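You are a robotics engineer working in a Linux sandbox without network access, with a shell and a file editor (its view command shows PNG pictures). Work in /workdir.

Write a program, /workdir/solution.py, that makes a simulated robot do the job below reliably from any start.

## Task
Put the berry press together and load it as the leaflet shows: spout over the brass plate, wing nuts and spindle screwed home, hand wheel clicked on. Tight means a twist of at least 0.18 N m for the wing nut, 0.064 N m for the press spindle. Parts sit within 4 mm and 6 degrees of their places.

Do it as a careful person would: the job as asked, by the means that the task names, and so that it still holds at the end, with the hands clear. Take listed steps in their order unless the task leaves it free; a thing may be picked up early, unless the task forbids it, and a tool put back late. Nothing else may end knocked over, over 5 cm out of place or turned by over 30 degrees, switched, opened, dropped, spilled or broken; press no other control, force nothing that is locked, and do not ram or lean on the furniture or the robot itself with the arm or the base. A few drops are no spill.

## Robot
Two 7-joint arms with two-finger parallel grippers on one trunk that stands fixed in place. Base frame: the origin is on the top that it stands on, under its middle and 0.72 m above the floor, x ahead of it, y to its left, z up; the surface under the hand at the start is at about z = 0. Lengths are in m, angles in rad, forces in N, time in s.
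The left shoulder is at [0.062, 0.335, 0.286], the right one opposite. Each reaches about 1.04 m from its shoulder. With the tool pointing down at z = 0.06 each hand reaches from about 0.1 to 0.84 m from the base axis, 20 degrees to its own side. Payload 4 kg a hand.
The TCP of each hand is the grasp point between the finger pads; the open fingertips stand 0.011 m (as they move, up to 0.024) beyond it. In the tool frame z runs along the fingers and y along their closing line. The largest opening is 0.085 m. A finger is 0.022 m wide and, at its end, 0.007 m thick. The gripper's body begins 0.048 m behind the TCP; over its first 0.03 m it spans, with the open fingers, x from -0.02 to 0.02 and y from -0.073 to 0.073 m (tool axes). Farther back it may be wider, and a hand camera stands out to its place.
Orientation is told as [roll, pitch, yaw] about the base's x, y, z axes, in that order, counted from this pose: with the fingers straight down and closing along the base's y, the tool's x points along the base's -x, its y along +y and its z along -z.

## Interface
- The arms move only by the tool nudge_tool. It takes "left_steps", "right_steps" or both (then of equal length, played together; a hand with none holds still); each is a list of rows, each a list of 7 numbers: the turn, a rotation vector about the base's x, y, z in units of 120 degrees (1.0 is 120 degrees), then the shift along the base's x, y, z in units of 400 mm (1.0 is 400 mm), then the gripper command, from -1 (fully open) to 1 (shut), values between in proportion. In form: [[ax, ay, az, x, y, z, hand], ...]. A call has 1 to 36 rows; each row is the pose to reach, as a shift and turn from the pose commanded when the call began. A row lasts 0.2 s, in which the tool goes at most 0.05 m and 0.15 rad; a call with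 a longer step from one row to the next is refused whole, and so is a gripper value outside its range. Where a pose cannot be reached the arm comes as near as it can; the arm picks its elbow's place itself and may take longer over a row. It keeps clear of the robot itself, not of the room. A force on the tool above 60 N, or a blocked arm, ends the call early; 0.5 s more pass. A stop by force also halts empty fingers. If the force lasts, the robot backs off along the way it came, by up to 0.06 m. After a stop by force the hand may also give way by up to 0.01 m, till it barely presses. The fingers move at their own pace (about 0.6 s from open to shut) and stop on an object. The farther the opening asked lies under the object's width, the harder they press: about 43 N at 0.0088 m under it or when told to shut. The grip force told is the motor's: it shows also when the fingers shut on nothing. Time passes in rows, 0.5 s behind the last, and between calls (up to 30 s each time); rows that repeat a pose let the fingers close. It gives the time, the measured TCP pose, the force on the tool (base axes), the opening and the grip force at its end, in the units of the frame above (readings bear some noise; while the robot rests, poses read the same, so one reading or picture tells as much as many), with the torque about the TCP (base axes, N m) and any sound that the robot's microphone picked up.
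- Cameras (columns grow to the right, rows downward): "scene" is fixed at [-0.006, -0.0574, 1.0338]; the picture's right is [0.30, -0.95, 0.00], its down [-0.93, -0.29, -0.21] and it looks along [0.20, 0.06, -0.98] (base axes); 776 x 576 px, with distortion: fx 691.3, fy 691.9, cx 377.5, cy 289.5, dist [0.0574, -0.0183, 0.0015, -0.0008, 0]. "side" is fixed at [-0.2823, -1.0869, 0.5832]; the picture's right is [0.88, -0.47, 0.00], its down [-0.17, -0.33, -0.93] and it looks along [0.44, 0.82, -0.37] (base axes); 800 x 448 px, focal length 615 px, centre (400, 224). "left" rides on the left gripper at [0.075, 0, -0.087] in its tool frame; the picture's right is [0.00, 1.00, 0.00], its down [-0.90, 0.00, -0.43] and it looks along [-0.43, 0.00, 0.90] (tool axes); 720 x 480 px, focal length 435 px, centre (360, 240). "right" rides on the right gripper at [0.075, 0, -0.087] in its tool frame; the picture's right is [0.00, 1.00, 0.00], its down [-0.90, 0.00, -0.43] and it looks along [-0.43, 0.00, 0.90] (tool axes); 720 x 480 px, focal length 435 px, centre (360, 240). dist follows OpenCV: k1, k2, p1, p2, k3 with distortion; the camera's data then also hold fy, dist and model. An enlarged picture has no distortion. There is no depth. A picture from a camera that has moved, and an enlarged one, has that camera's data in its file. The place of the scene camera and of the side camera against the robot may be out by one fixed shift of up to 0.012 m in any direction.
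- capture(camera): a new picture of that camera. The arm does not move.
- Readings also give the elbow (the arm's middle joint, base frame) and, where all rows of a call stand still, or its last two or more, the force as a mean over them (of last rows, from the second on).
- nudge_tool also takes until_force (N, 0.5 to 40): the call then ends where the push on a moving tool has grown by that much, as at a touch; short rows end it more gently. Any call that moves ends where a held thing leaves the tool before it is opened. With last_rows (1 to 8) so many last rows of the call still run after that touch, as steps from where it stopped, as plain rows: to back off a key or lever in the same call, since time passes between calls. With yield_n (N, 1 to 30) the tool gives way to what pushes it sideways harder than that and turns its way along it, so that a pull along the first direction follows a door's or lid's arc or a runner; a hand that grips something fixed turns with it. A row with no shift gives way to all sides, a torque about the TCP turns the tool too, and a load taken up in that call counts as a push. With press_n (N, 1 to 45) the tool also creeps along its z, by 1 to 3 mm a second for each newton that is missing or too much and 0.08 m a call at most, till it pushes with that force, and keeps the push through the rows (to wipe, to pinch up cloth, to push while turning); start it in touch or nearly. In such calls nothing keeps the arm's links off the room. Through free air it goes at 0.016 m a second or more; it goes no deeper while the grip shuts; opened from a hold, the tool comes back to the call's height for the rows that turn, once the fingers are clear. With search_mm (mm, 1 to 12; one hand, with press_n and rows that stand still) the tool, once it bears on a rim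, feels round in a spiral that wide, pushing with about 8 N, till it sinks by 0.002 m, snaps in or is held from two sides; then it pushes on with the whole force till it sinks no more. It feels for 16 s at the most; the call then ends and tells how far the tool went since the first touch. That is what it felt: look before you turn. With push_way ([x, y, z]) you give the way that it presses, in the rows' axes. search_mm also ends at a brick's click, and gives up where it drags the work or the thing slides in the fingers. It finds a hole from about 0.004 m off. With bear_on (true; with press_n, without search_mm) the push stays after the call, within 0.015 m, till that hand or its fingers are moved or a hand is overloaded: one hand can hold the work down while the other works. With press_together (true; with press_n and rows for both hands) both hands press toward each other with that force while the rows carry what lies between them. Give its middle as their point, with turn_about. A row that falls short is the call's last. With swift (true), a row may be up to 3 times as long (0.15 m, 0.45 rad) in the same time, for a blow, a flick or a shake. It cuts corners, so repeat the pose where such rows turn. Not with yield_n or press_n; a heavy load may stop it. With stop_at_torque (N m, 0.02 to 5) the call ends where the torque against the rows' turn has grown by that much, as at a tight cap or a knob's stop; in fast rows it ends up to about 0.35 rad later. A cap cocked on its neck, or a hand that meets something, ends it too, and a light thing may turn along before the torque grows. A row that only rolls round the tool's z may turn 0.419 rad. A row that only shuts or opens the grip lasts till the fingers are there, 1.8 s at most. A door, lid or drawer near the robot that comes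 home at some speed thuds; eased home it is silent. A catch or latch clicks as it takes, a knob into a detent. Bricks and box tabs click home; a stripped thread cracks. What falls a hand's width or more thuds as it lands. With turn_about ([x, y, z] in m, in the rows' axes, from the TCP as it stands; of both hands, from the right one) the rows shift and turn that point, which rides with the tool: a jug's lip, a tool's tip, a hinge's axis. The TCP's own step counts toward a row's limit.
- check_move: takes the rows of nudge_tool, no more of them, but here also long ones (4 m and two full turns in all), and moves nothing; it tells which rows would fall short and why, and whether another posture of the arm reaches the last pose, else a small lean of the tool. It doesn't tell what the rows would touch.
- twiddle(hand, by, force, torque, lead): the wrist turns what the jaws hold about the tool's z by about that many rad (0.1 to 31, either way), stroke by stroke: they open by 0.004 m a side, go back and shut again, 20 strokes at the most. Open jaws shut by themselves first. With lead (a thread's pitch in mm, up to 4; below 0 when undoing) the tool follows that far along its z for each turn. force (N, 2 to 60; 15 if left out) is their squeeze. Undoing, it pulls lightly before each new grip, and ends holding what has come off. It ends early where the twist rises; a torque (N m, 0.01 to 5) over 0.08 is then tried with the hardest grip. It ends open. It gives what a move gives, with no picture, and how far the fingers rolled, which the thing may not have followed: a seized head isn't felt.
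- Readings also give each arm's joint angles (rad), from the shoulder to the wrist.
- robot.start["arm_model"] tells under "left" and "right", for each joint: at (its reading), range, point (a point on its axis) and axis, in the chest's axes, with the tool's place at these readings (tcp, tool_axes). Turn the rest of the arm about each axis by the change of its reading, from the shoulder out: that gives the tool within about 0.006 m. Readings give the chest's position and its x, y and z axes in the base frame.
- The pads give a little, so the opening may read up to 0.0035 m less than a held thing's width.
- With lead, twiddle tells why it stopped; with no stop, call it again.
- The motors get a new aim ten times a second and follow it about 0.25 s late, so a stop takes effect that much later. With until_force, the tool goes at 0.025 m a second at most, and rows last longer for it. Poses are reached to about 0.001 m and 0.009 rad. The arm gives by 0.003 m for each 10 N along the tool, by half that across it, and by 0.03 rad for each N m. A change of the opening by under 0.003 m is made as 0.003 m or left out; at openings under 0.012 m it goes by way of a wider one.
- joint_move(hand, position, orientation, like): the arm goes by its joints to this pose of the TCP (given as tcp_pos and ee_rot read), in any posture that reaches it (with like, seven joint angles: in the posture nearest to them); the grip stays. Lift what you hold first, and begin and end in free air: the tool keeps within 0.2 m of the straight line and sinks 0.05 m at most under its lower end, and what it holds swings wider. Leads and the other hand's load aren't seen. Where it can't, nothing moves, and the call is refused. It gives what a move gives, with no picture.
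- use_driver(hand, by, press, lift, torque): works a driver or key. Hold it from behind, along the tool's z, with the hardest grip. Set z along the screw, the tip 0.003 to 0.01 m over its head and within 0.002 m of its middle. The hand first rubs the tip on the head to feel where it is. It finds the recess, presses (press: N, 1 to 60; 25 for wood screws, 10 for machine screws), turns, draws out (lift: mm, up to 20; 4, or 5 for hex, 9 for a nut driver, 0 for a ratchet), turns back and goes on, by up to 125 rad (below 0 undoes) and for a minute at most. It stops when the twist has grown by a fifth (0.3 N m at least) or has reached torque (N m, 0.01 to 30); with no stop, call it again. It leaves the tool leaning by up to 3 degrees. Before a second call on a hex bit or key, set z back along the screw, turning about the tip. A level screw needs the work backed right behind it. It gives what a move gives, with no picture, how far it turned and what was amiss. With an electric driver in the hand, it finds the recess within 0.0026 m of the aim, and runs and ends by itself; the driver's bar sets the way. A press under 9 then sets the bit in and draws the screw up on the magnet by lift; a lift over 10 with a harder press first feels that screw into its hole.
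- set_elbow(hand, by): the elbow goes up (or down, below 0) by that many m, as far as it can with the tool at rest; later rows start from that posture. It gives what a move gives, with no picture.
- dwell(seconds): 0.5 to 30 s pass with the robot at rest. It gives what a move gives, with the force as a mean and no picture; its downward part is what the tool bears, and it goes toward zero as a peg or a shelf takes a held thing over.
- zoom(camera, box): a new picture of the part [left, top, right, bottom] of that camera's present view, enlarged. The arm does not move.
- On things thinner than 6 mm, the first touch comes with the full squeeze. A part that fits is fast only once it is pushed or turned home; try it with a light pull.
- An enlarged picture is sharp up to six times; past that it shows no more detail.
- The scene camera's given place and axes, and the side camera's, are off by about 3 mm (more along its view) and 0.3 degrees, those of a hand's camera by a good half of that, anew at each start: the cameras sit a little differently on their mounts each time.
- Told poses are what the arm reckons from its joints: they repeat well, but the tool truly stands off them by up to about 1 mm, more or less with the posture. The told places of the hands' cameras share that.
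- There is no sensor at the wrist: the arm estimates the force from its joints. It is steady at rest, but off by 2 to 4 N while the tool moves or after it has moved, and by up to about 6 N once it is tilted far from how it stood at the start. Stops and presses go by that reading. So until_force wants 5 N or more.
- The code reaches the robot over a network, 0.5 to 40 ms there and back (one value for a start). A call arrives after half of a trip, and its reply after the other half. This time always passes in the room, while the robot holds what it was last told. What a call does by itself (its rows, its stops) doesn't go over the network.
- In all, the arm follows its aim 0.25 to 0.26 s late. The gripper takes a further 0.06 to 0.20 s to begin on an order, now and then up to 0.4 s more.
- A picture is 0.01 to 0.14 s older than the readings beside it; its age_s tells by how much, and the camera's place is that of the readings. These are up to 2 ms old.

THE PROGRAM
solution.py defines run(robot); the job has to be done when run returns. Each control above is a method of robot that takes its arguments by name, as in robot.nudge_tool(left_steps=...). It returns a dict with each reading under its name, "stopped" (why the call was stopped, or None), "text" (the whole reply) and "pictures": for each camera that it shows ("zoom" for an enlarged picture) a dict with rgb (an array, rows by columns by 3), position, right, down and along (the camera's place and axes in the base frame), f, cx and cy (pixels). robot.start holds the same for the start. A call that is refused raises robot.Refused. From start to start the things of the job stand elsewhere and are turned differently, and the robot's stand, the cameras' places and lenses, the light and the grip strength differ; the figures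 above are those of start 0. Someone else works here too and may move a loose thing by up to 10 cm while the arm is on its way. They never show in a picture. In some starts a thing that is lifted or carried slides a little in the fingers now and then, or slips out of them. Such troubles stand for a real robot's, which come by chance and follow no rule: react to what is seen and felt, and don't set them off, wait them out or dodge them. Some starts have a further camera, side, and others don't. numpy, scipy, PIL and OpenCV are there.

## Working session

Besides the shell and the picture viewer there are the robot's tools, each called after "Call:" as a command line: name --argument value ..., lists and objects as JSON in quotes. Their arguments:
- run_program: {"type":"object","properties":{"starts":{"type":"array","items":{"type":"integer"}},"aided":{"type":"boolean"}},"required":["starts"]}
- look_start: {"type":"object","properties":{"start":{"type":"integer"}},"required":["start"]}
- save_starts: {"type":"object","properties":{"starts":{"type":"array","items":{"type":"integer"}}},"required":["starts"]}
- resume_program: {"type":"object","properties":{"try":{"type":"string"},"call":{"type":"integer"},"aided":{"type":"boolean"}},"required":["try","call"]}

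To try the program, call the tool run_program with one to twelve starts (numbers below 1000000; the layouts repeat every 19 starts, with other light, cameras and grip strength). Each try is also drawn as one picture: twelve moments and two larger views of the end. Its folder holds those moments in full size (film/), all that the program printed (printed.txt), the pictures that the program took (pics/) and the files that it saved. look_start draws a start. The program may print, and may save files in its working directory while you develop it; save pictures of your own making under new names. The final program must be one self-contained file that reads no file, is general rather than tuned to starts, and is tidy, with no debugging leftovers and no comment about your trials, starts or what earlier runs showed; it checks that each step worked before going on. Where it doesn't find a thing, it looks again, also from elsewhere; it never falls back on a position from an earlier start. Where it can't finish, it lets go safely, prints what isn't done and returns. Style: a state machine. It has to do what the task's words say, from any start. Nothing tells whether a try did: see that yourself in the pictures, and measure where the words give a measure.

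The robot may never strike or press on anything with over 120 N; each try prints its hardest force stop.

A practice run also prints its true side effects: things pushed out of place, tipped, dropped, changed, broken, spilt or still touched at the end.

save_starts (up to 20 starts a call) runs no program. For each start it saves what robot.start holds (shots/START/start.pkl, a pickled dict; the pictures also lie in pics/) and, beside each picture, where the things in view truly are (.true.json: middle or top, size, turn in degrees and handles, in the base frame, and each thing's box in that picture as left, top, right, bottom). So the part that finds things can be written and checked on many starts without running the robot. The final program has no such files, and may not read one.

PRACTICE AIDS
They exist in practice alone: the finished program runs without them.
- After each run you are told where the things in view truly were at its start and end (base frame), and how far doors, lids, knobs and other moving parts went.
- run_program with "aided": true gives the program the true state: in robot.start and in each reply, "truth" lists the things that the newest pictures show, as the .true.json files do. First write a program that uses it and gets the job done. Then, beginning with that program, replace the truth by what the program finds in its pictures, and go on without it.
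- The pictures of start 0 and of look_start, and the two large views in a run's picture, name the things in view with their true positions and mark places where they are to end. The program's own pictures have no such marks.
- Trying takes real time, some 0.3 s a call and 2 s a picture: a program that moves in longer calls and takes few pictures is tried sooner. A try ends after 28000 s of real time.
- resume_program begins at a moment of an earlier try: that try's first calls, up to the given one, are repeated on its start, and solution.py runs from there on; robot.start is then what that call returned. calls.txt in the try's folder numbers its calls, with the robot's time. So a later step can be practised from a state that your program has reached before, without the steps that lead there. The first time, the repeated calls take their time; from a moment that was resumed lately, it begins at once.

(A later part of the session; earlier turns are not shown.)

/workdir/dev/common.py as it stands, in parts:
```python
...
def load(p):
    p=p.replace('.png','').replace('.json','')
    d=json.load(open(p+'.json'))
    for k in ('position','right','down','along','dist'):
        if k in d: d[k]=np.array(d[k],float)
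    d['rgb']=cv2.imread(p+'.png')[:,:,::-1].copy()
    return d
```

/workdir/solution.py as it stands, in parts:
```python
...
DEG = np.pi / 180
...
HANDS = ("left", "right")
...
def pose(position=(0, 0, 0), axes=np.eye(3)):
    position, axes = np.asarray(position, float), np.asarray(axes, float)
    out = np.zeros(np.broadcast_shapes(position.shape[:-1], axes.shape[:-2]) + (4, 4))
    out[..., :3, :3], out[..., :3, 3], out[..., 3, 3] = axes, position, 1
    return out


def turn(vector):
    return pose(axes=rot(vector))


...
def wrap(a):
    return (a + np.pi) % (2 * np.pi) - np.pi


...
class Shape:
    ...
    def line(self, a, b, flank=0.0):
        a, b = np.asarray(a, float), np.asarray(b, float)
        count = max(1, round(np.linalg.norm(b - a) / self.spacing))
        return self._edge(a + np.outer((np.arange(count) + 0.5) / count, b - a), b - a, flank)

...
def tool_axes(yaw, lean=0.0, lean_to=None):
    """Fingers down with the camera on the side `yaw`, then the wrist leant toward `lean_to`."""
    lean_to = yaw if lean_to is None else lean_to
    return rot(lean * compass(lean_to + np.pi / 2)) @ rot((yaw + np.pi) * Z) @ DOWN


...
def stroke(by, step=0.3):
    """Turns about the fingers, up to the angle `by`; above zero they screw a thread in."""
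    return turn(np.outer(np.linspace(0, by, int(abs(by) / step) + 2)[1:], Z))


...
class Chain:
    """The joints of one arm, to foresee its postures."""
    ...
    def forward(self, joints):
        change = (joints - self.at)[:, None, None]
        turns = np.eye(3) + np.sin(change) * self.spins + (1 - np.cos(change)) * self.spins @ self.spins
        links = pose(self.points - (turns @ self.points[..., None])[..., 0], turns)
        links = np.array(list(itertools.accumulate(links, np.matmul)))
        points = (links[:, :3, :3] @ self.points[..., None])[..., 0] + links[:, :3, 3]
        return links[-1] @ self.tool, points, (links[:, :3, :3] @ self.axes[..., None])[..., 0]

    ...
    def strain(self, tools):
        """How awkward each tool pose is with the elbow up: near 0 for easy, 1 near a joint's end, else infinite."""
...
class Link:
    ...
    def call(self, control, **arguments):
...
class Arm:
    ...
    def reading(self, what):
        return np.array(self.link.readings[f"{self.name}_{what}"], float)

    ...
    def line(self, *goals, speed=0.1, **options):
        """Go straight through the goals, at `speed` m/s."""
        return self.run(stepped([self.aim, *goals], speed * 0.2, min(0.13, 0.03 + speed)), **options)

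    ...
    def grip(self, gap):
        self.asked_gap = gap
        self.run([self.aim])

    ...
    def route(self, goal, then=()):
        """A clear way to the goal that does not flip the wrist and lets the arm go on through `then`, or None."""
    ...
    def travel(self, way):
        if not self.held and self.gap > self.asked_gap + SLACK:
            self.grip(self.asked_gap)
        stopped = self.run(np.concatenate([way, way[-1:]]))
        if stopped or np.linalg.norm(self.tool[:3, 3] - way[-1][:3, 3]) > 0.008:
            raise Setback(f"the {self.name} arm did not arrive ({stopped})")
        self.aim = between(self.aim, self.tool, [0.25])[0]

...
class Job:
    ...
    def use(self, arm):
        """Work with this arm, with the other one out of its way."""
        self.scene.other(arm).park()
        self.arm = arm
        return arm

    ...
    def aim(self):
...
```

View /workdir/runs/047_start133/film.png

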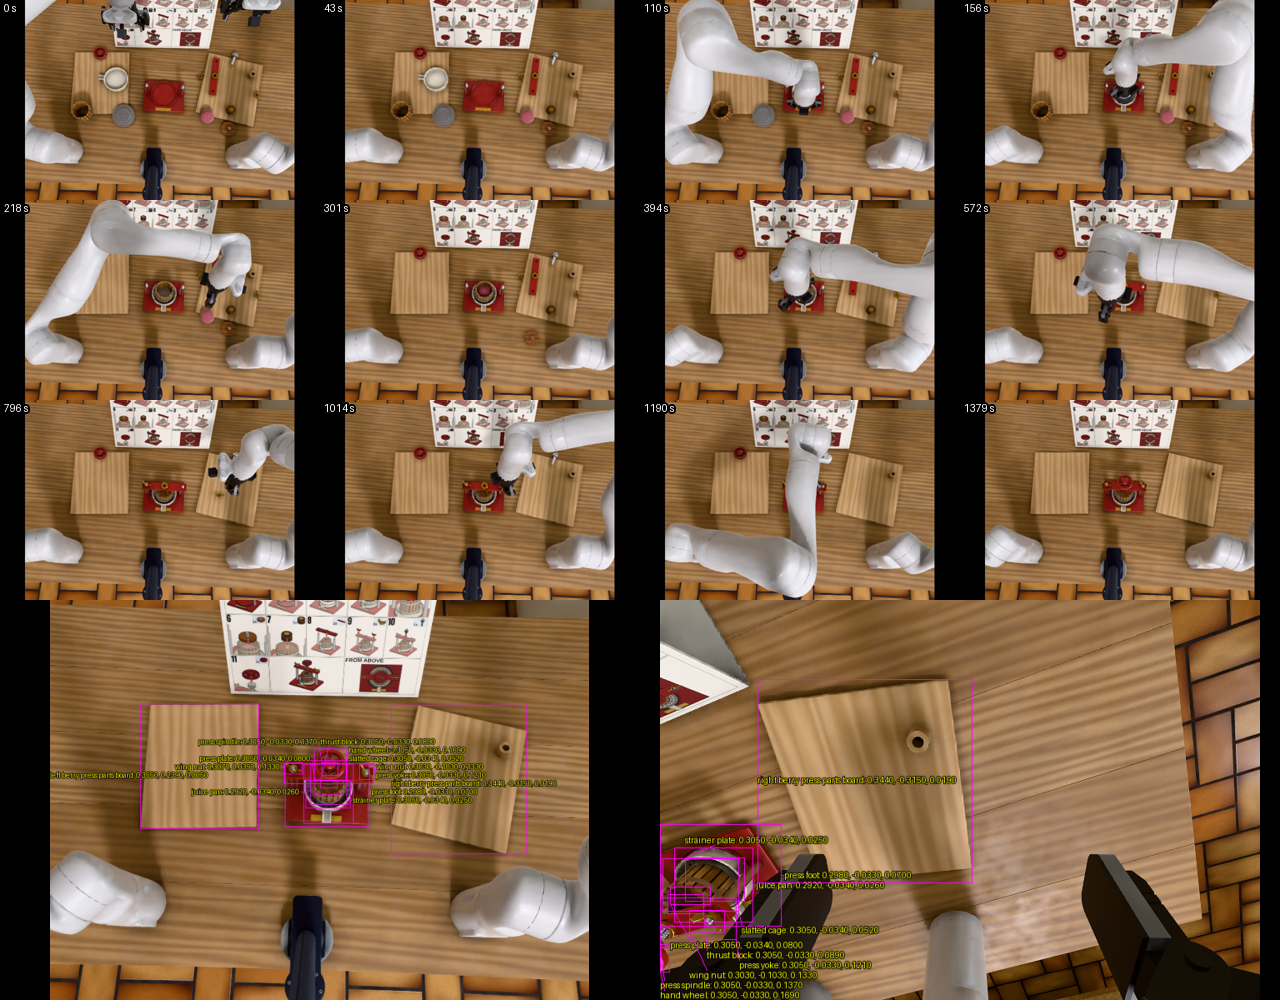

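```bash
cd /workdir; cat dev/x113.py; cat dev/build.py; cat src/50_job.py
```

```text
def EXPERIMENT(job):
    for t in job.scene.things: t.pose=None
    arm=min(job.scene.arms,key=lambda a:a.parked);job.arm=arm;arm.asked_gap=85
    def truth(): return job.link.call('capture',camera=arm.name)['truth']
    T=truth()
    for name,z,span,back,steps in(('press spindle',.169,36,100,[.25]*14+[1.]*5),('wing nut',.1515,46,0,[.2]*10)):
        t=[t for t in T if t['name']==name][-1];c=np.array(t['centre']);yaw=t['yaw']*DEG
        def now():
            A=truth();u=min([u for u in A if u['name']==name],key=lambda u:np.linalg.norm(u['centre']-c));return u['yaw'],[u['yaw'] for u in A if u['name']=='press foot']
        tools=[pose((c[0],c[1],z),tool_axes(yaw+k*np.pi)) for k in (0,1)]
        tool=min(tools,key=arm.chain.strain);arm.asked_gap=span
        arm.line(pose((.28-arm.aim[2,3])*Z)@arm.aim)
        assert arm.go(pose(.09*Z)@tool,[tool]);arm.line(tool,speed=.025,until_force=8);print(name,c,now())
        if back: arm.grip(0);arm.run(arm.aim@stroke(-back*DEG));arm.grip(span);print('loose',now())
        for s in steps:
            if s>.5: arm.line(tool)
            arm.grip(0);arm.run(arm.aim@stroke(s,.21));m=arm.reading('torque')[2];y=arm.reading('ee_rot')[2];g=arm.gap;arm.grip(span);m-=arm.reading('torque')[2];y-=arm.reading('ee_rot')[2]
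            print(f"{now()} gap {g:.1f} {m:.2f}/{y/.03:.2f}",job.link.heard)
        arm.line(pose(.09*Z)@arm.aim)
"""build.py [final | RUNDIR CALL [experiment.py]]"""
import sys,glob,pickle,base64
s=''.join(open(f).read() for f in sorted(glob.glob('/workdir/src/*.py')))
a=sys.argv[1:]
if a[:1]!=['final']:
    s+=open('/workdir/dev/debug.py').read()
    if a and not a[0].endswith('.py'):
        F,S=pickle.load(open(a[0]+'/fits.pkl','rb'));st,L,V=pickle.load(open(a[0]+'/log.pkl','rb'))
        n,name,snap=[x for x in S if x[0]<=int(a[1])][-1];print('resume',n,name)
        st=dict(st);[st.update({k:v for k,v in r.items() if k not in('truth','text')}) for c,_,r in L[:int(a[1])]]
        s+=f"import base64\nRESUME=pickle.loads(base64.b64decode({base64.b64encode(pickle.dumps((name,snap,st,int(a[1]))))!r}))\n"
    if a and a[-1].endswith('.py'): s+=open(a[-1]).read()
import os
s=s.replace('DROP=0;','DROP=%s;'%os.environ.get('DROP',0))
open('/workdir/solution.py','w').write(s);compile(s,'solution.py','exec')
# ----------------------------------------------------------------------------
# The job, as a state machine
# ----------------------------------------------------------------------------

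class State(enum.Enum):
    """Each state is carried out by the method of Job that has its name, which gives the next state."""

    PREPARE = enum.auto()
    SURVEY = enum.auto()
    NEXT_PART = enum.auto()
    AIM = enum.auto()
    LOCATE = enum.auto()
    PICK = enum.auto()
    SHOVE = enum.auto()
    HAND_OVER = enum.auto()
    CARRY = enum.auto()
    LOWER = enum.auto()
    LET_GO = enum.auto()
    START_THREAD = enum.auto()
    SCREW = enum.auto()
    CLICK_ON = enum.auto()
    CENTRE = enum.auto()
    VERIFY = enum.auto()
    RECOVER = enum.auto()
    PUT_DOWN = enum.auto()
    FINISH = enum.auto()
    DONE = enum.auto()


class Job:
    STATIONS = ((0.46, 0.47, 10), (0.58, 0.3, 15), (0.38, 0.26, 22), (0.5, 0.08, 10))   # camera x, |y|; lean
    LEAST_MERIT = 0.22
    MOST_SETBACKS = 12
    TWIST_PROOF = 0.6         # N m by which the noisy readings of the twist together have to exceed what is tight

    def __init__(self, robot):
        self.link = Link(robot)
        self.leaflet = Thing("leaflet", leaflet_shape(), WHITE, 360, askew=25)
        self.foot = Thing("press foot", foot_shape(), RED, 360)
        self.parts = press_parts(self.foot)
        socket = Thing("socket", socket_shape(), BORED)
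        self.boards = [Thing("board", board_shape(), PINE, 180) for _ in range(2)]
        self.scene = Scene(self.link, [self.foot, self.leaflet, socket, *self.parts, *self.boards])
        self.arm = self.scene.arms[0]
        self.aimed = None         # the arm and the base that it has just measured
        self.setbacks = collections.Counter()
        self.lost = True          # whether the table has to be surveyed

    @property
    def part(self):
        """The part whose turn it is."""
        return next((part for part in self.parts if not part.fitted), None)

    @property
    def snapped(self):
        """Whether the part that was picked up last has been heard to click."""
        return "snap" in self.link.heard or "click" in self.link.heard

    def run(self, state=State.PREPARE):
        while state is not State.DONE:
            try:
                state = getattr(self, state.name.lower())()
            except Setback as setback:
                print(f"Setback: {setback}.")
                self.lost |= isinstance(setback, Lost)
                self.setbacks[self.part] += 1
                state = State.RECOVER if self.setbacks[self.part] < self.MOST_SETBACKS + 3 else State.FINISH

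    def use(self, arm):
        """Work with this arm, with the other one out of its way."""
        self.scene.other(arm).park()
        self.arm = arm
        return arm

    def move_press(self, foot_pose):
        """Note a new pose of the foot, with all that it carries."""
        for part in self.parts:
            if part.fitted:
                part.pose = foot_pose @ inv(self.foot.pose) @ part.pose
        self.foot.pose = foot_pose

    def measure_press(self, thing):
        """Measure the foot, and from close by one thing of the press; tells whether that was seen."""
        foot, frames = self.foot, [(self.foot.centre, 0.115)]
        if thing is not foot:
            frames.append((thing.centre, thing.shape.radius + 0.012))
        wide, *close = self.arm.inspect(thing.centre, *frames, variant=self.setbacks[self.part])
        at, share = refine(foot, foot.pose[None], [view.behind(self.scene.solids([foot])) for view in wide], 6, UPRIGHT)
        if share < foot.least_share:
            raise Lost("the press is no longer where it was seen")
        self.move_press(pose(-at[2, 3] * Z) @ at)
        if close:
            at = thing.in_press([view.behind(self.scene.solids([thing])) for view in close[0]])
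            if at is None:
                return False
            thing.seen_at(at)
        self.aimed = self.arm, thing
        return True

    def check_press(self):
        """Make sure, from where the hand is, that the foot still stands where it was measured."""
        foot = self.foot
        view = self.arm.look().behind(self.arm.hand_solids()[2:] + self.scene.solids([foot]))
        (at,), (share,) = fit(foot.shape, foot.pose[None], [view], (3, 2, 1.5, 1, 1, 0.6, 0.4, 0.4), free=ON_TABLE)
        if share < 0.25 or np.linalg.norm((at - foot.pose)[:3, 3]) > 4 * MM:
            raise Setback("the press seems to have been moved")

    def find(self, survey, thing, found):
        """Give the thing its likeliest pose and further leads; it cannot be one that is `found` already."""
        press = [(part.shape, part.pose) for part in self.parts if part.fitted]
        astray, shape = self.setbacks[thing] > 0, thing.shape
        trust = 1.15 if astray or thing.striking else 1.5   # in its still lying where it was seen
        finds = [] if thing.pose is None else [(trust * merit, at) for merit, at in survey.at(thing, thing.pose, press)]
        if astray or not any(merit > 0.7 for merit, _ in finds):
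            finds += survey.on_table(thing, tumbled=astray)
        if astray and thing.handled:
            press.append((self.foot.shape, self.foot.pose))
            fallen = survey.at(thing, thing.seat, press) + survey.on_press(thing, press)
            finds += [(0.7 * merit, at) for merit, at in fallen if thing.could_rest(at, press)]
        taken, leads = [other.centre for other in found if other.name == thing.name], []
        for merit, at in sorted(finds, key=lambda find: -find[0]):
            centre = apply(at, shape.centre)
            apart = all(np.linalg.norm(centre - other) > 0.6 * shape.radius for other in taken)
            if apart and merit > 0.3 * self.LEAST_MERIT:
                taken.append(centre)
                leads.append((merit, at if isinstance(thing, Part) else pose(-min(0, at[2, 3]) * Z) @ at))
        best = leads.pop(0)[1] if leads and leads[0][0] > self.LEAST_MERIT else None
        thing.leads = [at for _, at in leads[:5]]
        if thing is not self.foot:
            thing.pose = best
        elif best is None:
            raise Lost("the press foot is not to be seen")
        else:
            self.move_press(best)
            survey.bound(thing)

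    def find_all(self, survey):
        """Find one thing after the other, the plainest first; the boards come last, as things lie on them."""
        fitted = [part for part in self.parts if part.fitted]
        found = list(fitted)
        for thing in sorted(self.scene.things, key=lambda t: (not t.striking, t in self.boards, self.setbacks[t])):
            if thing not in fitted:
                self.find(survey, thing, found)
                if thing.pose is not None:
                    found.append(thing)
                    survey.explain([thing, *fitted] if thing is self.foot else [thing])

    def touch(self, part):
        """Set the shut fingertips on top of a part."""
        arm, top = self.arm, apply(part.pose, part.shape.corners[:, 2].max() * Z)
        tools = pose(top, [tool_axes(yaw * DEG) for yaw in ALL_ROUND]) @ pose(-finger_reach(0) * MM * Z)
        tools = tools[np.argsort(arm.chain.strain(tools) + 0.1 * np.linalg.norm(rotvec(inv(arm.tool) @ tools), axis=1))]
        arm.grip(0)
        if not any(arm.go(pose(HOVER * Z) @ tool, [tool]) for tool in tools[:8]):
            raise Setback(f"the {arm.name} hand cannot get at the {part.name}")
        if not arm.line(arm.aim @ pose((HOVER + 0.006) * Z), speed=0.008, until_force=5):
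            raise Setback(f"the fingertips do not meet the {part.name}")

    # The states

    def prepare(self):
        for arm in self.scene.arms:
            arm.rise(arm.rest[2, 3])
        for arm in sorted(self.scene.arms, key=lambda arm: -arm.side * arm.tool[1, 3]):
            arm.park()
        return State.SURVEY

    def survey(self):
        """Look over the table from high up, each time from other places, and find everything on it."""
        views, attempt = [], sum(self.setbacks.values())
        jitter = np.random.default_rng(attempt).uniform(-0.04, 0.04, (len(self.STATIONS), 3)) * bool(attempt)
        for arm in self.scene.arms[::-1]:
            self.use(arm).grip(WIDE_OPEN)
            for (x, y, lean), shift in zip(self.STATIONS, jitter):
                arm.calibrated = arm.calibrated or arm.calibrate()
                eye = pose(shift + (x, y * arm.side, 0.52), tool_axes(0, -lean * DEG))
                if arm.go(eye @ pose(-CAMERA_MOUNT[:3, 3])):
                    views.append(arm.look())
            if self.foot.pose is not None:
                with contextlib.suppress(Setback):
                    pair, = arm.inspect(self.foot.centre, (self.foot.centre, 0.125), variant=attempt)
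                    views += [view.coarser(self.foot.centre, 1) for view in pair]
        self.find_all(Survey(views, self.scene.trunk))
        self.aimed, self.lost = None, False
        return State.NEXT_PART

    def next_part(self):
        return State.AIM if self.part else State.FINISH

    def aim(self):
        part = self.part
        if part.pose is None and not part.leads:
            raise Lost(f"the {part.name} is not to be seen where it was expected")
        part.seen_at(part.leads.pop(0) if part.pose is None else part.pose)
        nearest = self.scene.arms[int(part.centre[1] < 0)]
        picker, grip, _ = next(self.scene.pickups(part), (nearest, None, 0))
        placer = picker if grip is None or grip.final else self.scene.other(picker)
        if self.aimed != (placer, part.base):
            self.use(placer)
            if not self.measure_press(part.base):
                raise Setback(f"the {part.base.name} is not to be seen in the press")
        self.use(picker)
        return State.LOCATE

    def locate(self):
        """Measure the part from close by; where it is not there, go on to the next lead."""
        part, views, at, share = self.part, [], self.part.pose, 0
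        frame = part.centre, 1.2 * part.shape.radius + 0.009
        for arm in (self.arm, self.scene.other(self.arm)):
            with contextlib.suppress(Setback):
                pair, = self.use(arm).inspect(part.centre, frame, variant=self.setbacks[part])
                views = [view.among(self.scene.solids([part])) for view in pair]
                break
        for spread, count in ((0.002, 300), (0.3 * part.shape.radius, 1500)):
            if views and share < part.least_share + 0.15:
                starts = np.concatenate([[at], part.guesses(part.centre, spread, count, tumbled=True)])
                seen, merit = refine(part, starts, views, spin=bool(part.period))
                if merit > share and part.lowest(seen) > -6 * MM:
                    at, share = seen, merit
        if share < part.least_share:
            part.missed_at.append(part.centre)
            part.pose = None
            return State.AIM
        part.seen_at(at)
        part.leads = []
        return State.VERIFY if part.seated and not part.thread else State.PICK

    def pick(self):
        part = self.part
        on_thread = part.on_thread
        for arm, grip, gap in itertools.islice(self.scene.pickups(part), 24):
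            tool = part.pose @ grip.tool
            self.use(arm).asked_gap = gap
            onward = tool @ stroke(FIRST_STROKE) if on_thread else [pose(0.03 * Z) @ tool]
            if (grip.final or not on_thread) and arm.go(tool @ standoff(part, grip), [tool, *onward]):
                break
        else:
            return State.SHOVE
        arm.take(part, grip)
        part.lay_at.append(part.centre)
        if on_thread:
            arm.release(part.thread.span)
            arm.run(arm.aim @ stroke(FIRST_STROKE))
            return State.SCREW
        if arm.line(pose(0.025 * Z) @ arm.aim, speed=0.025, until_force=10):
            if arm.feels():
                arm.release(gap)
            raise Setback(f"the {part.name} did not come up with the hand")
        self.link.heard = ""
        return State.CARRY if grip.final else State.HAND_OVER

    def shove(self):
        """Push a part that no hand can take out into the open; where it has not budged, in another way."""
        part = self.part
        tried = 3 * part.visits(part.centre, 0.008) ** 2
        for arm, first, last in itertools.islice(self.scene.shoves(part), tried, tried + 30):
            self.use(arm).asked_gap = 0
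            if arm.go(first @ pose(-0.05 * Z), [first, last]):
                part.handled = True
                part.lay_at.append(part.centre)
                if not arm.line(first, speed=0.025, until_force=6):
                    arm.line(last, speed=0.02, until_force=8)
                raise Lost(f"the {part.name} had to be pushed into the open")
        raise Lost(f"no hand can get at the {part.name}")

    def hand_over(self):
        part, giver, taker = self.part, self.arm, self.scene.other(self.arm)
        for tool, grip in itertools.islice(self.scene.meetings(giver), 0, 150, 5):
            if not giver.go(tool, [tool @ pose(-0.06 * Z)]):
                continue
            giver.check_hold()
            part.pose = giver.tool @ giver.in_hand
            first, second, before, goal = part.pose @ grip.tool @ np.array(
                [pose((0, -0.05, -0.08)), pose((0, 0.05, -0.08)), standoff(part, grip), pose()])
            taker.asked_gap = WIDE_OPEN
            if taker.go(first, [second, before, goal]):
                break
        else:
            raise Setback(f"the {part.name} cannot be passed on and has to be put down")
        views = [taker.look(part.centre, part.shape.radius + 0.008)]
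        taker.travel(stepped([first, second]))
        views.append(taker.look(part.centre, part.shape.radius + 0.008))
        part.pose, _ = refine(part, part.pose[None], views, 4)
        taker.asked_gap = min(WIDE_OPEN, grip.width + SLACK)
        taker.travel(stepped([second, part.pose @ grip.tool @ standoff(part, grip)], 0.015))
        taker.take(part, grip)
        giver.release(min(WIDE_OPEN, giver.hold.width + SLACK))
        giver.line(giver.aim @ pose(-0.06 * Z))
        self.use(taker).check_hold()
        return State.CARRY

    def carry(self):
        part, arm = self.part, self.arm
        lift = pose((part.entry - part.fall + HOVER) * Z)
        onward = [pose(), *stroke(FIRST_STROKE)] if part.thread else [pose()]
        placings = self.scene.placings(arm, part, arm.in_hand, arm.hold.width)[:8]
        if not any(arm.go(lift @ tool, tool @ onward) for _, tool in placings):
            raise Setback(f"the {arm.name} arm finds no way to bring the {part.name} to the press")
        for _ in range(4):
            slid = arm.check_hold()
            arm.settle(lift @ self.goal())
            if slid < 1.5 * MM:
                self.check_press()
                return State.LOWER
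        raise Setback(f"the {part.name} keeps sliding in the fingers")

    def goal(self):
        """The tool pose, near its present one, at which the held part would be let go in its place."""
        part, seat = self.part, self.part.seat
        now = inv(seat) @ self.arm.tool @ self.arm.in_hand
        yaw = rotvec(rot(swing(now[:3, 2], Z)) @ now[:3, :3])[2]
        if part.period and not part.thread:
            yaw = round(yaw / DEG / part.period) * part.period * DEG
        return pose(part.fall * Z) @ seat @ turn(yaw * Z) @ inv(self.arm.in_hand)

    def lower(self):
        """Lower the held part till it bears; where it catches on the way, try just beside."""
        part, arm = self.part, self.arm
        rest = part.thread.length * MM if part.thread else 1.5 * MM * part.snaps
        lift = pose((part.entry - part.fall + 0.003) * Z)
        around = np.array([0, 3, 1, 4, 2, 5]) * 60 * DEG
        for aside in [np.zeros(3), *(1.3 * MM * compass(around)), *(2.2 * MM * compass(around + 30 * DEG))]:
            goal = pose(aside) @ self.goal()
            arm.line(lift @ goal, goal, speed=0.012, until_force=6)
            if arm.tool[2, 3] < goal[2, 3] + rest + 3.5 * MM:
                return State.START_THREAD if part.thread else State.LET_GO
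            arm.settle(lift @ goal)
            arm.check_hold()
        raise Setback(f"the {part.name} does not go down into its place")

    def let_go(self):
        part, arm = self.part, self.arm
        arm.release(max(13, arm.hold.width + LET_GO))
        part.pose = part.seat @ turn(heading((inv(part.seat) @ part.pose)[:3, 0]) * Z)
        arm.line(pose(0.035 * Z) @ arm.aim)
        return State.VERIFY

    def start_thread(self):
        part, arm = self.part, self.arm
        stopped = arm.run(arm.aim @ arm.in_hand @ stroke(-FIRST_STROKE, 0.14) @ inv(arm.in_hand), press_n=3)
        arm.release(part.thread.span)
        if stopped:
            raise Setback(f"the {part.name} does not start on its thread")
        return State.SCREW

    def screw(self):
        """Turn the part stroke by stroke, and once it resists in short nips, till it is tight beyond doubt."""
        part, arm, thread = self.part, self.arm, self.part.thread
        lowest = part.seat[2, 3] + thread.tcp * MM
        end = pose(part.seat[:3, 3] * (X + Y), rot(swing(arm.aim[:3, 2], -Z)) @ arm.aim[:3, :3])
        height, roll = lowest + np.clip(part.misfit()[1], 0, (thread.length - 0.5 * thread.pitch) * MM), 0.0
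        arm.settle(pose(height * Z) @ end)
        wings = heading((inv(end) @ part.pose)[:3, 0])

        def rolled(to, step, pitch=0):
            rolls = np.linspace(roll, to, int(abs(to - roll) / step) + 2)
            heights = np.maximum(height - (rolls - roll) * pitch * MM / (2 * np.pi), lowest)
            return pose(np.outer(heights, Z)) @ end @ turn(np.outer(rolls, Z))

        nips, proof = 2 * bool(self.setbacks[part]), 0
        for _ in range(int(3 * thread.length / thread.pitch) + 20):
            back = (wings + FIRST_STROKE) % np.pi - FIRST_STROKE if part.period else -FIRST_STROKE
            back = roll if nips and roll < -thread.nip else back
            arm.run(rolled(back, 0.4))
            roll = back
            arm.grip(0)
            to = back + thread.nip if nips else 0
            way = rolled(to, 0.4 if height > lowest + 1.5 * thread.pitch * MM else 0.2, thread.pitch)
            stopped = arm.run(way[1:], **({} if nips else {"stop_at_torque": 0.5}))
            roll = wrap(rotvec(inv(end) @ arm.tool)[2] + FIRST_STROKE / 2) - FIRST_STROKE / 2
            height, wings = np.interp(roll, (back, to), way[[0, -1], 2, 3]), roll
            force, twist = arm.unload(thread.span)
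            end[:2, 3] += 0.07 * MM * np.clip(force[:2], -6, 6)
            proof = max(0, proof + twist - thread.tight)
            nips = 4 if stopped or proof else max(0, nips - 1)
            if proof > self.TWIST_PROOF:
                part.pose = part.seat @ turn(heading((inv(part.seat) @ arm.tool)[:3, 0]) * Z)
                arm.line(pose(0.04 * Z) @ arm.aim)
                return State.VERIFY
        raise Setback(f"the {part.name} does not get tight")

    def click_on(self):
        """Press on the dome with the shut fingertips, harder and harder, till it is heard to snap."""
        part, arm = self.part, self.arm
        self.touch(part)
        for force in (16, 24, 32, 39, 45, 45):
            arm.run([arm.aim] * 10, press_n=force)
            if self.snapped:
                arm.line(arm.aim @ pose(-0.03 * Z))
                return State.VERIFY
        raise Setback(f"the {part.name} does not click on")

    def centre(self):
        """Drag a part that has bounced aside to the middle of the press, under a light touch."""
        part, arm = self.part, self.arm
        self.touch(part)
        shift = (self.foot.pose - part.pose)[:3, 3] * (X + Y)
        arm.run(pose(np.outer(np.linspace(0, 1, 8), shift)) @ arm.aim, press_n=4)
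        arm.line(pose(0.03 * Z) @ arm.aim, speed=0.05)
        part.drags += 1
        return State.VERIFY

    def verify(self):
        part = self.part
        if not self.measure_press(part):
            raise Setback(f"the {part.name} is not to be seen in its place")
        if not part.seated:
            raise Setback(f"the {part.name} does not sit right")
        if part.snaps and not self.snapped:
            return State.CLICK_ON
        if part.fall and np.linalg.norm((self.foot.pose - part.pose)[:2, 3]) > (2 + 0.4 * part.drags) * MM:
            return State.CENTRE
        part.fitted = True
        return State.NEXT_PART

    def recover(self):
        """Get both hands empty and out of the way, then begin the step anew."""
        self.aimed = None
        for arm in sorted(self.scene.arms, key=lambda arm: bool(arm.held)):
            if arm.held and arm.feels():
                self.arm = arm
                return State.PUT_DOWN
            if arm.held:
                arm.release(WIDE_OPEN if arm.tool[2, 3] > 0.2 else arm.gap)
                self.part.pose, self.lost = None, True
            if not arm.parked:
                arm.withdraw()
                arm.park()
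        if self.setbacks[self.part] >= self.MOST_SETBACKS:
            return State.FINISH
        return State.SURVEY if self.lost else State.NEXT_PART

    def put_down(self):
        arm = self.arm
        for _ in range(2):
            restings = itertools.islice(self.scene.restings(arm), 0, 60, 3)
            if any(arm.go(tool, [pose(-0.035 * Z) @ tool]) for tool in restings):
                break
            arm.park()
        arm.set_down()
        return State.RECOVER

    def finish(self):
        for arm in self.scene.arms:
            with contextlib.suppress(Setback):
                if arm.held:
                    arm.set_down()
                    arm.withdraw()
                arm.park()
        left = [part.name for part in self.parts if not part.fitted]
        print(f"Not done: {', '.join(left)}." if left else "The press is together and loaded.")
        return State.DONE


def run(robot):
    Job(robot).run()
```

```bash
cd /workdir; cat dev/debug.py; ls runs/047_start128 | head; head -c 600 runs/047_start128/calls.txt; grep -n -i "refus" runs/047_start128/calls.txt; tail -3 runs/047_start128/calls.txt | cut -c1-300; ls shots | tr '\n' ' '
```

```text
# ---- development only ----
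import pickle,time,os,sys,traceback
np.set_printoptions(precision=4,suppress=True,linewidth=200)
LOG=[];VIEWS=[];TAG=[''];FITS=[];SNAPS=[];JOB=[None];TXT=[];TRUTH={}
def say(*a,loud=False):
    s=' '.join(str(x) for x in a);TXT.append(s)
    if loud: print(s[:230])
def fmt(T): return f"{(T[:3,3]/MM).round(1)} tilt {angle(T[:3,2],Z)/DEG:.1f} yaw {heading(T[:3,0])/DEG:.1f}"
_call=Link.call
def _logged(self,control,**a):
    try: r=_call(self,control,**a)
    except Setback as e: LOG.append((control,a,{'refused':str(e)}));say('REFUSED',e,loud=True);raise
    LOG.append((control,a,{k:v for k,v in r.items() if k!='pictures'}))
    if r.get('truth'):
        TRUTH['now']=r['truth'];A=TRUTH.setdefault('all',{})
        if not TAG[0].startswith('survey'): A.clear()
        A.update({(t['name'],*np.round(t['centre'],2)):t for t in r['truth']})
    if control in('nudge_tool','twiddle','joint_move','dwell','check_move'):
        extra=[l.replace("; the commanded pose now lies on the row's line, as far along as the tool got",'').replace('the force on the tool changed by as much as was asked','FORCE') for l in r['text'].split('\n') if not l.startswith(('left_','right_','left joints','right joints','chest','time','every row')) and 'stops so far' not in l]
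        opt={k:v for k,v in a.items() if not k.endswith('steps') and control!='joint_move'}
        h=a.get('hand') or ('left' if 'left_steps' in a else 'right' if 'right_steps' in a else JOB[0].arm.name)
        one=len(a.get(h+'_steps',[]))==1
        if extra or opt or one or control=='joint_move': say('    #',len(LOG),control,h,opt,extra,*([f"z {r[h+'_tcp_pos'][2]/MM:.1f} F",np.round(r[h+'_force'],1),'M',np.round(r[h+'_torque'],3),f"gap {r[h+'_finger_gap']/MM:.1f} grip {r[h+'_gripper_force']} q7 {r[h+'_joint angles'][6]}"] if h+'_force' in r else []))
    return r
Link.call=_logged
_look=Arm.look
def _looked(self,*a,**k):
    v=_look(self,*a,**k);v.picture.n=len(VIEWS);VIEWS.append(dict(tag=TAG[0],arm=self.name,camera=v.camera,tool=self.tool,gap=self.gap,call=len(LOG),at=a,in_hand=self.in_hand,truth=TRUTH.get('now')));return v
Arm.look=_looked
_refine=refine
def refine(thing,starts,views,reach=6,free=ANY_WAY,spin=False):
    T,s=_refine(thing,starts,views,reach,free,spin)
    who=sys._getframe(1).f_code.co_name
    if who not in('_judge','<lambda>'):
        V=VIEWS[views[-1].picture.n];W=V['camera']@inv(views[-1].camera)
        names={id(t.shape):t.name for t in JOB[0].scene.things};names.update({id(finger_shape(g)):g for g in {round(v['gap']) for v in VIEWS[-6:]}|{round(a.gap) for a in JOB[0].scene.arms}});names[id(PALM)]='palm'
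        FITS.append(dict(name=thing.name,who=who,views=[v.picture.n for v in views],T=W@T,start=W@starts[0],share=s,frame=W,free=free,reach=reach,blockers=[[(names.get(id(b)),W@at) for b,at in v.blockers] for v in views]))
        c=apply(W@T,thing.shape.centre);tr=[t for t in V['truth'] or [] if t['name']==thing.name];e=''
        if tr: t=min(tr,key=lambda t:np.linalg.norm(c-t['centre']));e=f"err {((c-t['centre'])/MM).round(1)} ttilt {t.get('tilt',0)}"
        d=apply(T,thing.shape.centre)-apply(starts[0],thing.shape.centre)
        say(f"   fit{len(FITS)-1} {who} {thing.name} s {s:.2f} d {(d/MM).round(1)} r {(rotvec(T@inv(starts[0]))/DEG).round(1)} at {fmt(W@T)}",e)
    return T,s
def snap(job): return dict(v=2,poses=[t.pose for t in job.scene.things],fitted=[p.fitted for p in job.parts],arm=job.arm.name,arms=[(a.mount,a.asked_gap,a.held and job.parts.index(a.held),a.in_hand,a.hold and tuple(a.hold),a.depth_error) for a in job.scene.arms],places=[p.place for p in job.parts],leads=[list(p.leads) for p in job.parts],handled=[p.handled for p in job.parts],setbacks=[job.setbacks[p] for p in job.parts])
def restore(job,s):
    for t,p in zip(job.scene.things,s['poses'] if 'v' in s else s['poses'][1::-1]+s['poses'][2:]): t.pose=p
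    for t,p,q in zip(job.parts,s['fitted'],s['places']): t.fitted=p;t.place[0,3]=q[0,3]
    for p,l,h,n in zip(job.parts,s.get('leads',[]),s.get('handled',[]),s.get('setbacks',[])): p.leads=l;p.handled=h;job.setbacks[p]=n
    for a,(m,g,h,i,hold,de) in zip(job.scene.arms,s['arms']):
        a.mount,a.asked_gap,a.held,a.in_hand,a.hold,a.depth_error=m,g,None if h is None else job.parts[h],i,hold and Grip(*hold),de
        a.calibrated=True;job.lost=False
        if a.name==s['arm']: job.arm=a
def _wrap(name):
    f=getattr(Job,name)
    def g(self):
        TAG[0]=name+' '+(self.part.name if self.part else '');SNAPS.append((len(LOG),name,snap(self)))
        say(f"[{len(LOG)} t{self.link.readings['time']:.0f} cpu{time.process_time():.0f}] {TAG[0].upper()} {self.arm.name}")
        try: return f(self)
        except Setback as e: say(f"  [{len(LOG)}] SETBACK in {TAG[0]}: {e}");print(len(LOG),name,end=' ');raise
    setattr(Job,name,g)
_take=Arm.take
def _took(self,part,grip):
    say(f"   take {self.name} w {grip.width} cost {grip.cost:.2f} final {grip.final} lean {angle(grip.tool[:3,2],-Z)/DEG:.0f} worldlean {angle((part.pose@grip.tool)[:3,2],-Z)/DEG:.0f} q {self.reading('joint angles').round(2)}");return _take(self,part,grip)
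Arm.take=_took
_unload=Arm.unload
def _unloaded(self,gap):
    s=bool(self.link.readings['stopped']);g=self.gap;m=self.reading('torque')[2];f,t=_unload(self,gap);m-=self.reading('torque')[2];p=JOB[0].part;y=''
    if TRUTH:
        c=[u for u in self.link.call('zoom',camera=self.name,box=[240,120,480,400])['truth'] if u['name']==p.name];VIEWS.append(dict(VIEWS[-1]))
        if c: u=min(c,key=lambda u:np.linalg.norm((u['centre']-p.seat[:3,3])[:2]));y=f"{u['yaw']:.0f}@{u['centre'][2]*1e3:.0f}"
    say(f"   unload {'S'*s}{m:.2f}/{2*t-m:.2f}:{y} gap {g:.1f}");return f,t
Arm.unload=_unloaded
DROP=0;DROPPED=collections.Counter();RND=[None]
_travel=Arm.travel
def _travelled(self,way):
    if DROP and self.held and TAG[0].startswith(('carry','hand_over')) and not DROPPED[self.held] and RND[0].random()<DROP:
        DROPPED[self.held]+=1;k=int(RND[0].integers(1,len(way)+1));g=self.asked_gap
        say(f"DROP {self.held.name} row {k}/{len(way)} at",(way[k-1][:3,3]/MM).round(),loud=True)
        self.run(way[:k]);self.grip(min(85,self.gap+25));self.grip(g)
        raise Setback('test drop')
    return _travel(self,way)
Arm.travel=_travelled
_find=Job.find
def _found(self,survey,thing,found):
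    _find(self,survey,thing,found);at=thing.pose;c=[t for t in TRUTH.get('all',{}).values() if thing.name in t['name']]
    if c:
        t=min(c,key=lambda t:np.linalg.norm(apply(at,thing.shape.centre)-t['centre'])) if at is not None else c[0]
        e=99 if at is None else np.linalg.norm((apply(at,thing.shape.centre)-t['centre'])[:2])/MM
        if e>6 or thing is self.part: say('   found',thing.name,at is not None and fmt(at),f"err {e:.0f} true",t['centre'],t.get('tilt',0),'leads',[round(min(np.linalg.norm(apply(l,thing.shape.centre)-t['centre']) for t in c)/MM) for l in thing.leads],loud=e>6)
    elif at is None: say('   NOT found',thing.name,loud=True)
    return at
Job.find=_found
RESUME=None;EXPERIMENT=None
def run(robot):
    t0=time.time();RND[0]=np.random.default_rng(int(abs(robot.start['left_tcp_pos'][0])*1e5))
    for s in State:
        if s is not State.DONE: _wrap(s.name.lower())
    job=None
    try:
        if RESUME:
            for k,v in RESUME[2].items(): robot.start.setdefault(k,v)
            LOG.extend([('old',{},{})]*RESUME[3])
        job=JOB[0]=Job(robot)
        if RESUME: restore(job,RESUME[1])
        if EXPERIMENT: EXPERIMENT(job)
        elif RESUME: job.run(State[RESUME[0].upper()])
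        else: job.run()
    except Exception: say(traceback.format_exc());print(traceback.format_exc()[-900:])
    finally:
        say(f"fitted {sum(p.fitted for p in job.parts)}/11 real {time.time()-t0:.0f} cpu {time.process_time():.0f}",loud=True)
        open('log.txt','w').write('\n'.join(TXT)+'\n')
        pickle.dump(({a:b for a,b in robot.start.items() if a!='pictures'},LOG,VIEWS),open('log.pkl','wb'));pickle.dump((FITS,SNAPS),open('fits.pkl','wb'))
calls.txt
film
film.png
pics
printed.txt
solution.py
1 5.5 s nudge_tool
2 8.9 s nudge_tool
3 8.9 s check_move
4 15.9 s nudge_tool
5 15.9 s check_move
6 20.2 s nudge_tool
7 24.5 s nudge_tool
8 25.2 s nudge_tool
9 25.2 s zoom
10 25.3 s zoom
11 25.5 s check_move
12 27.2 s nudge_tool
13 27.2 s capture
14 27.3 s check_move
15 29.6 s nudge_tool
16 29.6 s capture
17 29.7 s check_move
18 31.8 s nudge_tool
19 31.8 s capture
20 31.9 s check_move
21 34.1 s nudge_tool
22 34.1 s capture
23 34.2 s check_move
24 37.7 s nudge_tool
25 38.4 s nudge_tool
26 38.4 s zoom
27 38.5 s zoom
28 38.7 s check_move
29 40.4 s nudge_tool
30 40.5 s capture
31 40.6 s check_move
857 1211.2 s zoom
858 1212.2 s check_move
859 1217.5 s nudge_tool
0 1 10 11 12 13 14 15 16 17 18 19 2 3 4 5 6 7 8 9 
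```

```bash
cd /workdir; grep -n -i "wheel" src/12_parts.py src/14_things.py; sed -n '/^def wheel_shape/,/^def /p' src/12_parts.py; sed -n '/^def press_parts/,$p' src/14_things.py
```

```text
src/12_parts.py:91:def wheel_shape():
src/14_things.py:232:    wheel = Part("hand wheel", wheel_shape(), RED, spindle, 159, 13, top_grips(58, 1.5) + side_grips(58, 6.5),
src/14_things.py:234:    return [pan, strainer, cage, Pouch(cage), plate, block, yoke, *nuts, spindle, wheel]
def wheel_shape():
    s = Shape(1.5).tube(29, 2.5, 10.5, bore=22.9).tube(27, 0.5, 12.5, bore=22.9).tube(11, 0, 15.5)
    s.tube(3, 15, 18).ring(29, 10.5).ring(29, 2.5).wall(29, 3, 10).ring(11, 15.5).ring(5.5, 0)
    return s.ring(27, 12.5).ring(22.9, 12.5).ring(27, 0.5).ring(22.9, 0.5)


def board_shape():
def press_parts(foot):
    """The parts in the order of the leaflet."""
    pan = Part("juice pan", pan_shape(), WHITE, foot, 14, 7, pan_grips(), period=360)
    strainer = Part("strainer plate", strainer_shape(), WHITE, pan, 18, 20,
                    top_grips(57.4, 5) + side_grips(57.4, 12, depths=[2]), tilts=(0, 10))
    cage = Part("slatted cage", cage_shape(), SLATS, strainer, 22, 16, top_grips(72.5, 36) + side_grips(72.5, 15),
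                reversible=True, tilts=(0, 12), grain=0.5)
    plate = Part("press plate", plate_shape(), BROWN, cage, 68, 14, top_grips(14, 11.5) + side_grips(58, 5),
                 tilts=(0, 12))
    block = Part("thrust block", block_shape(), DARK, plate, 78, 14, top_grips(34, 7) + side_grips(34, 8),
                 tilts=(0, 15, 30))
    yoke = Part("press yoke", yoke_shape(), RED, foot, 112, 28, yoke_grips(), period=180, tilts=(0, 0, 10))
    nuts = [WingNut(foot, across) for across in (-POST, POST)]
    spindle = Part("press spindle", spindle_shape(), STEEL, yoke, 102.5, 28,
                   top_grips(28, 42.5, leans=[0]) + side_grips(11.5, 24) + side_grips(11.5, 17)
                   + side_grips(28, 50, cost=2), thread=Thread(3, 9, 0.064, 36, 1.0, 66.5),
                   tilts=(0, 68, 79, 79, 90, 100), grain=0.5, least_share=0.27)
    wheel = Part("hand wheel", wheel_shape(), RED, spindle, 159, 13, top_grips(58, 1.5) + side_grips(58, 6.5),
                 snaps=True, tilts=(0, 15))
    return [pan, strainer, cage, Pouch(cage), plate, block, yoke, *nuts, spindle, wheel]
```

```bash
cd /workdir; cat runs/047_start128/printed.txt; for s in 123 124 125 126 127 128 129 130 131 132 133 134; do echo -n "$s:"; tail -1 runs/047_start$s/calls.txt; done; ls runs/047_start128/pics | wc -l;  ls runs/047_start128/pics | tail -5
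cat > dev/probe.py <<'E'
def EXPERIMENT(job):
    """At the end of a try: twist each thread a little further in small steps and tell twist and true turn."""
    arms=job.scene.arms
    def truth(cam): return job.link.call('capture',camera=cam)['truth']
    T=truth('scene')
    todo=[(t,.1515,46,(.06,.1,.14)) for t in T if t['name']=='wing nut']+[(t,.166,72,(.05,.1,.15,.2,.3,.3)) for t in T if t['name']=='hand wheel']
    for t,z,span,steps in todo:
        name=t['name'];c=np.array(t['centre']);yaw=t['yaw']*DEG
        ks=(0,1) if name=='wing nut' else np.arange(0,2,.25)
        arm,tool=min(((a,pose((c[0],c[1],z),tool_axes(yaw+k*np.pi))) for a in arms for k in ks),key=lambda e:e[0].chain.strain(e[1])+e[0].chain.strain(e[1]@turn(sum(steps)*Z))-.1*(not e[0].parked))
        job.use(arm).asked_gap=span
        def now():
            A=truth(arm.name);n='press spindle' if name=='hand wheel' else name
            u=min([u for u in A if u['name']==n] or [u for u in A if u['name']==name],key=lambda u:np.linalg.norm(u['centre']-c));f=[u['yaw'] for u in A if u['name']=='press foot'][0]
            return u['yaw']-f
        way=arm.route(pose(.13*Z)@tool,[tool]);assert way is not None and way[:,2,3].min()>.25
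        arm.travel(way);arm.line(tool,speed=.025,until_force=8);y0=now();out=[]
        for s in steps:
            arm.grip(0);arm.run(arm.aim@stroke(s,.11));m=arm.reading('torque')[2];y=arm.reading('ee_rot')[2];arm.grip(span);m-=arm.reading('torque')[2];y-=arm.reading('ee_rot')[2]
            out.append(f"{m:.2f}/{wrap(y)/.03:.2f}:{wrap((y0-now())*DEG)/DEG:.0f}")
        print(name,*out)
        arm.line(pose(.13*Z)@arm.aim)
    print('heard',job.link.heard)
E
cat > dev/mkprobe.py <<'E'
"""solution.py = probe for the end of any of the given starts (arm model picked by the joint readings)."""
import sys,glob,pickle,base64
s=''.join(open(f).read() for f in sorted(glob.glob('/workdir/src/*.py')))+open('/workdir/dev/probe.py').read()
S=[{k:v for k,v in pickle.load(open(f'/workdir/shots/{n}/start.pkl','rb')).items() if k not in('pictures','truth')} for n in sys.argv[1:]]
s+=f'''
import pickle,base64
STARTS=pickle.loads(base64.b64decode({base64.b64encode(pickle.dumps(S))!r}))
def run(robot):
    now=robot.dwell(seconds=.5)
    def miss(st):
        ch=pose(st["chest position"],np.array(st["chest axes"]).T)
        return sum(np.linalg.norm(Chain(st["arm_model"][h],ch).forward(np.array(now[h+"_joint angles"]))[0][:3,3]-now[h+"_tcp_pos"]) for h in HANDS)
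    robot.start.update({{k:v for k,v in now.items()}})
    for k,v in min(STARTS,key=miss).items(): robot.start.setdefault(k,v)
    EXPERIMENT(Job(robot))
'''
open('/workdir/solution.py','w').write(s);compile(s,'s','exec')
E
```

```text
Setback: the slatted cage is not to be seen where it was expected.
Setback: nudge_tool was refused: row 1 steps farther than a row can; nothing moved.
Setback: the fingers did not close on the hand wheel.
Setback: the hand wheel is not to be seen where it was expected.
The press is together and loaded.
123:791 1152.6 s joint_move
124:714 1054.8 s joint_move
125:824 1186.7 s joint_move
126:676 979.0 s joint_move
127:774 1129.3 s joint_move
128:859 1217.5 s nudge_tool
129:766 1094.1 s joint_move
130:687 958.2 s joint_move
131:893 1332.6 s joint_move
132:703 1004.1 s joint_move
133:945 1378.5 s nudge_tool
134:675 952.7 s joint_move
464
909_zoom.png
911_zoom.json
911_zoom.png
912_zoom.json
912_zoom.png
```

Call:
save_starts --starts '[123,124,125,126,127,128,129,130,131,132,133,134]'

```text
shots/123: start.pkl, pics/000_scene.true.json, pics/000_right.true.json, pics/000_left.true.json, pics/000_side.true.json
shots/124: start.pkl, pics/000_scene.true.json, pics/000_right.true.json, pics/000_left.true.json, pics/000_side.true.json
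shots/125: start.pkl, pics/000_scene.true.json, pics/000_right.true.json, pics/000_left.true.json, pics/000_side.true.json
shots/126: start.pkl, pics/000_scene.true.json, pics/000_right.true.json, pics/000_left.true.json, pics/000_side.true.json
shots/127: start.pkl, pics/000_scene.true.json, pics/000_right.true.json, pics/000_left.true.json, pics/000_side.true.json
shots/128: start.pkl, pics/000_scene.true.json, pics/000_right.true.json, pics/000_left.true.json, pics/000_side.true.json
shots/129: start.pkl, pics/000_scene.true.json, pics/000_right.true.json, pics/000_left.true.json, pics/000_side.true.json
shots/130: start.pkl, pics/000_scene.true.json, pics/000_right.true.json, pics/000_left.true.json, pics/000_side.true.json
shots/131: start.pkl, pics/000_scene.true.json, pics/000_right.true.json, pics/000_left.true.json, pics/000_side.true.json
shots/132: start.pkl, pics/000_scene.true.json, pics/000_right.true.json, pics/000_left.true.json, pics/000_side.true.json
shots/133: start.pkl, pics/000_scene.true.json, pics/000_right.true.json, pics/000_left.true.json, pics/000_side.true.json
shots/134: start.pkl, pics/000_scene.true.json, pics/000_right.true.json, pics/000_left.true.json, pics/000_side.true.json
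```

```bash
cd /workdir; python dev/mkprobe.py 123 124 125 126 127 128 129 130 131 132 133 134
```

```text
(no output)
```

Call:
resume_program --try "047_start134" --call 675 --aided true

```text
start 134: the program ran to its end; ended at 1027 s after 65 calls; force stops 0; side effects: none; picture: runs/049_start134/film.png
truly, at the start (base frame, m): press foot middle [0.214, 0.059, 0.07], turned -179.0 degrees; juice pan middle [0.38, 0.223, 0.022], turned -101.0 degrees; strainer plate middle [0.217, 0.226, 0.017], turned -175.0 degrees; slatted cage middle [0.164, 0.431, 0.036], turned -78.0 degrees; berry pouch middle [0.207, -0.084, 0.028], turned -23.0 degrees; press plate middle [0.195, -0.355, 0.012], turned 17.0 degrees; thrust block middle [0.13, -0.214, 0.011], turned 42.0 degrees; press yoke middle [0.435, -0.269, 0.019], turned 106.0 degrees; wing nut middle [0.276, -0.198, 0.02], turned 97.0 degrees; wing nut middle [0.263, -0.301, 0.02], turned -26.0 degrees; press spindle middle [0.332, -0.301, 0.019], turned -31.0 degrees; hand wheel middle [0.4, 0.403, 0.019], turned -90.0 degrees; berry press leaflet middle [0.572, 0.07, 0.133], turned -90.0 degrees; left berry press parts board middle [0.31, 0.323, 0.005], turned -90.0 degrees; right berry press parts board middle [0.297, -0.19, 0.019], turned -90.0 degrees
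truly, at the end (base frame, m): press foot middle [0.214, 0.06, 0.07], turned -180.0 degrees; juice pan middle [0.214, 0.066, 0.026], turned -180.0 degrees; strainer plate middle [0.213, 0.053, 0.025], turned 167.0 degrees; slatted cage middle [0.215, 0.052, 0.052], turned -101.0 degrees; berry pouch middle [0.214, 0.054, 0.05], turned -37.0 degrees; press plate middle [0.215, 0.052, 0.08], turned -67.0 degrees; thrust block middle [0.215, 0.052, 0.089], turned -11.0 degrees; press yoke middle [0.213, 0.052, 0.121], turned -180.0 degrees; wing nut middle [0.283, 0.053, 0.133], turned -128.0 degrees; wing nut middle [0.145, 0.053, 0.133], turned 108.0 degrees; press spindle middle [0.213, 0.052, 0.137], turned 43.0 degrees; hand wheel middle [0.213, 0.052, 0.169], turned 159.0 degrees; right berry press parts board middle [0.297, -0.19, 0.019], turned -90.0 degrees; left berry press parts board middle [0.31, 0.323, 0.005], turned -90.0 degrees; berry press leaflet middle [0.572, 0.07, 0.133], turned -90.0 degrees
wing nut 0.16/0.20:0 0.14/0.30:0 0.06/0.00:0
wing nut 0.53/0.23:0 0.27/0.13:0 0.16/0.00:0
hand wheel 0.13/0.30:0 0.14/0.40:0 0.09/0.33:0 0.16/0.30:0 0.35/0.63:0 0.30/0.37:0
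heard
```

```bash
cd /workdir; sed -i 's/(.06,.1,.14)/(.05,.08,.12,.16,.2)/; s/(.05,.1,.15,.2,.3,.3)/(.05,.1,.15,.2)/; s/            arm.grip(0);arm.run(arm.aim@stroke(s,.11))/            arm.line(tool);arm.grip(0);arm.run(arm.aim@stroke(s,.11))/' dev/probe.py; python dev/mkprobe.py 123 124 125 126 127 128 129 130 131 132 133 134
```

```text
(no output)
```

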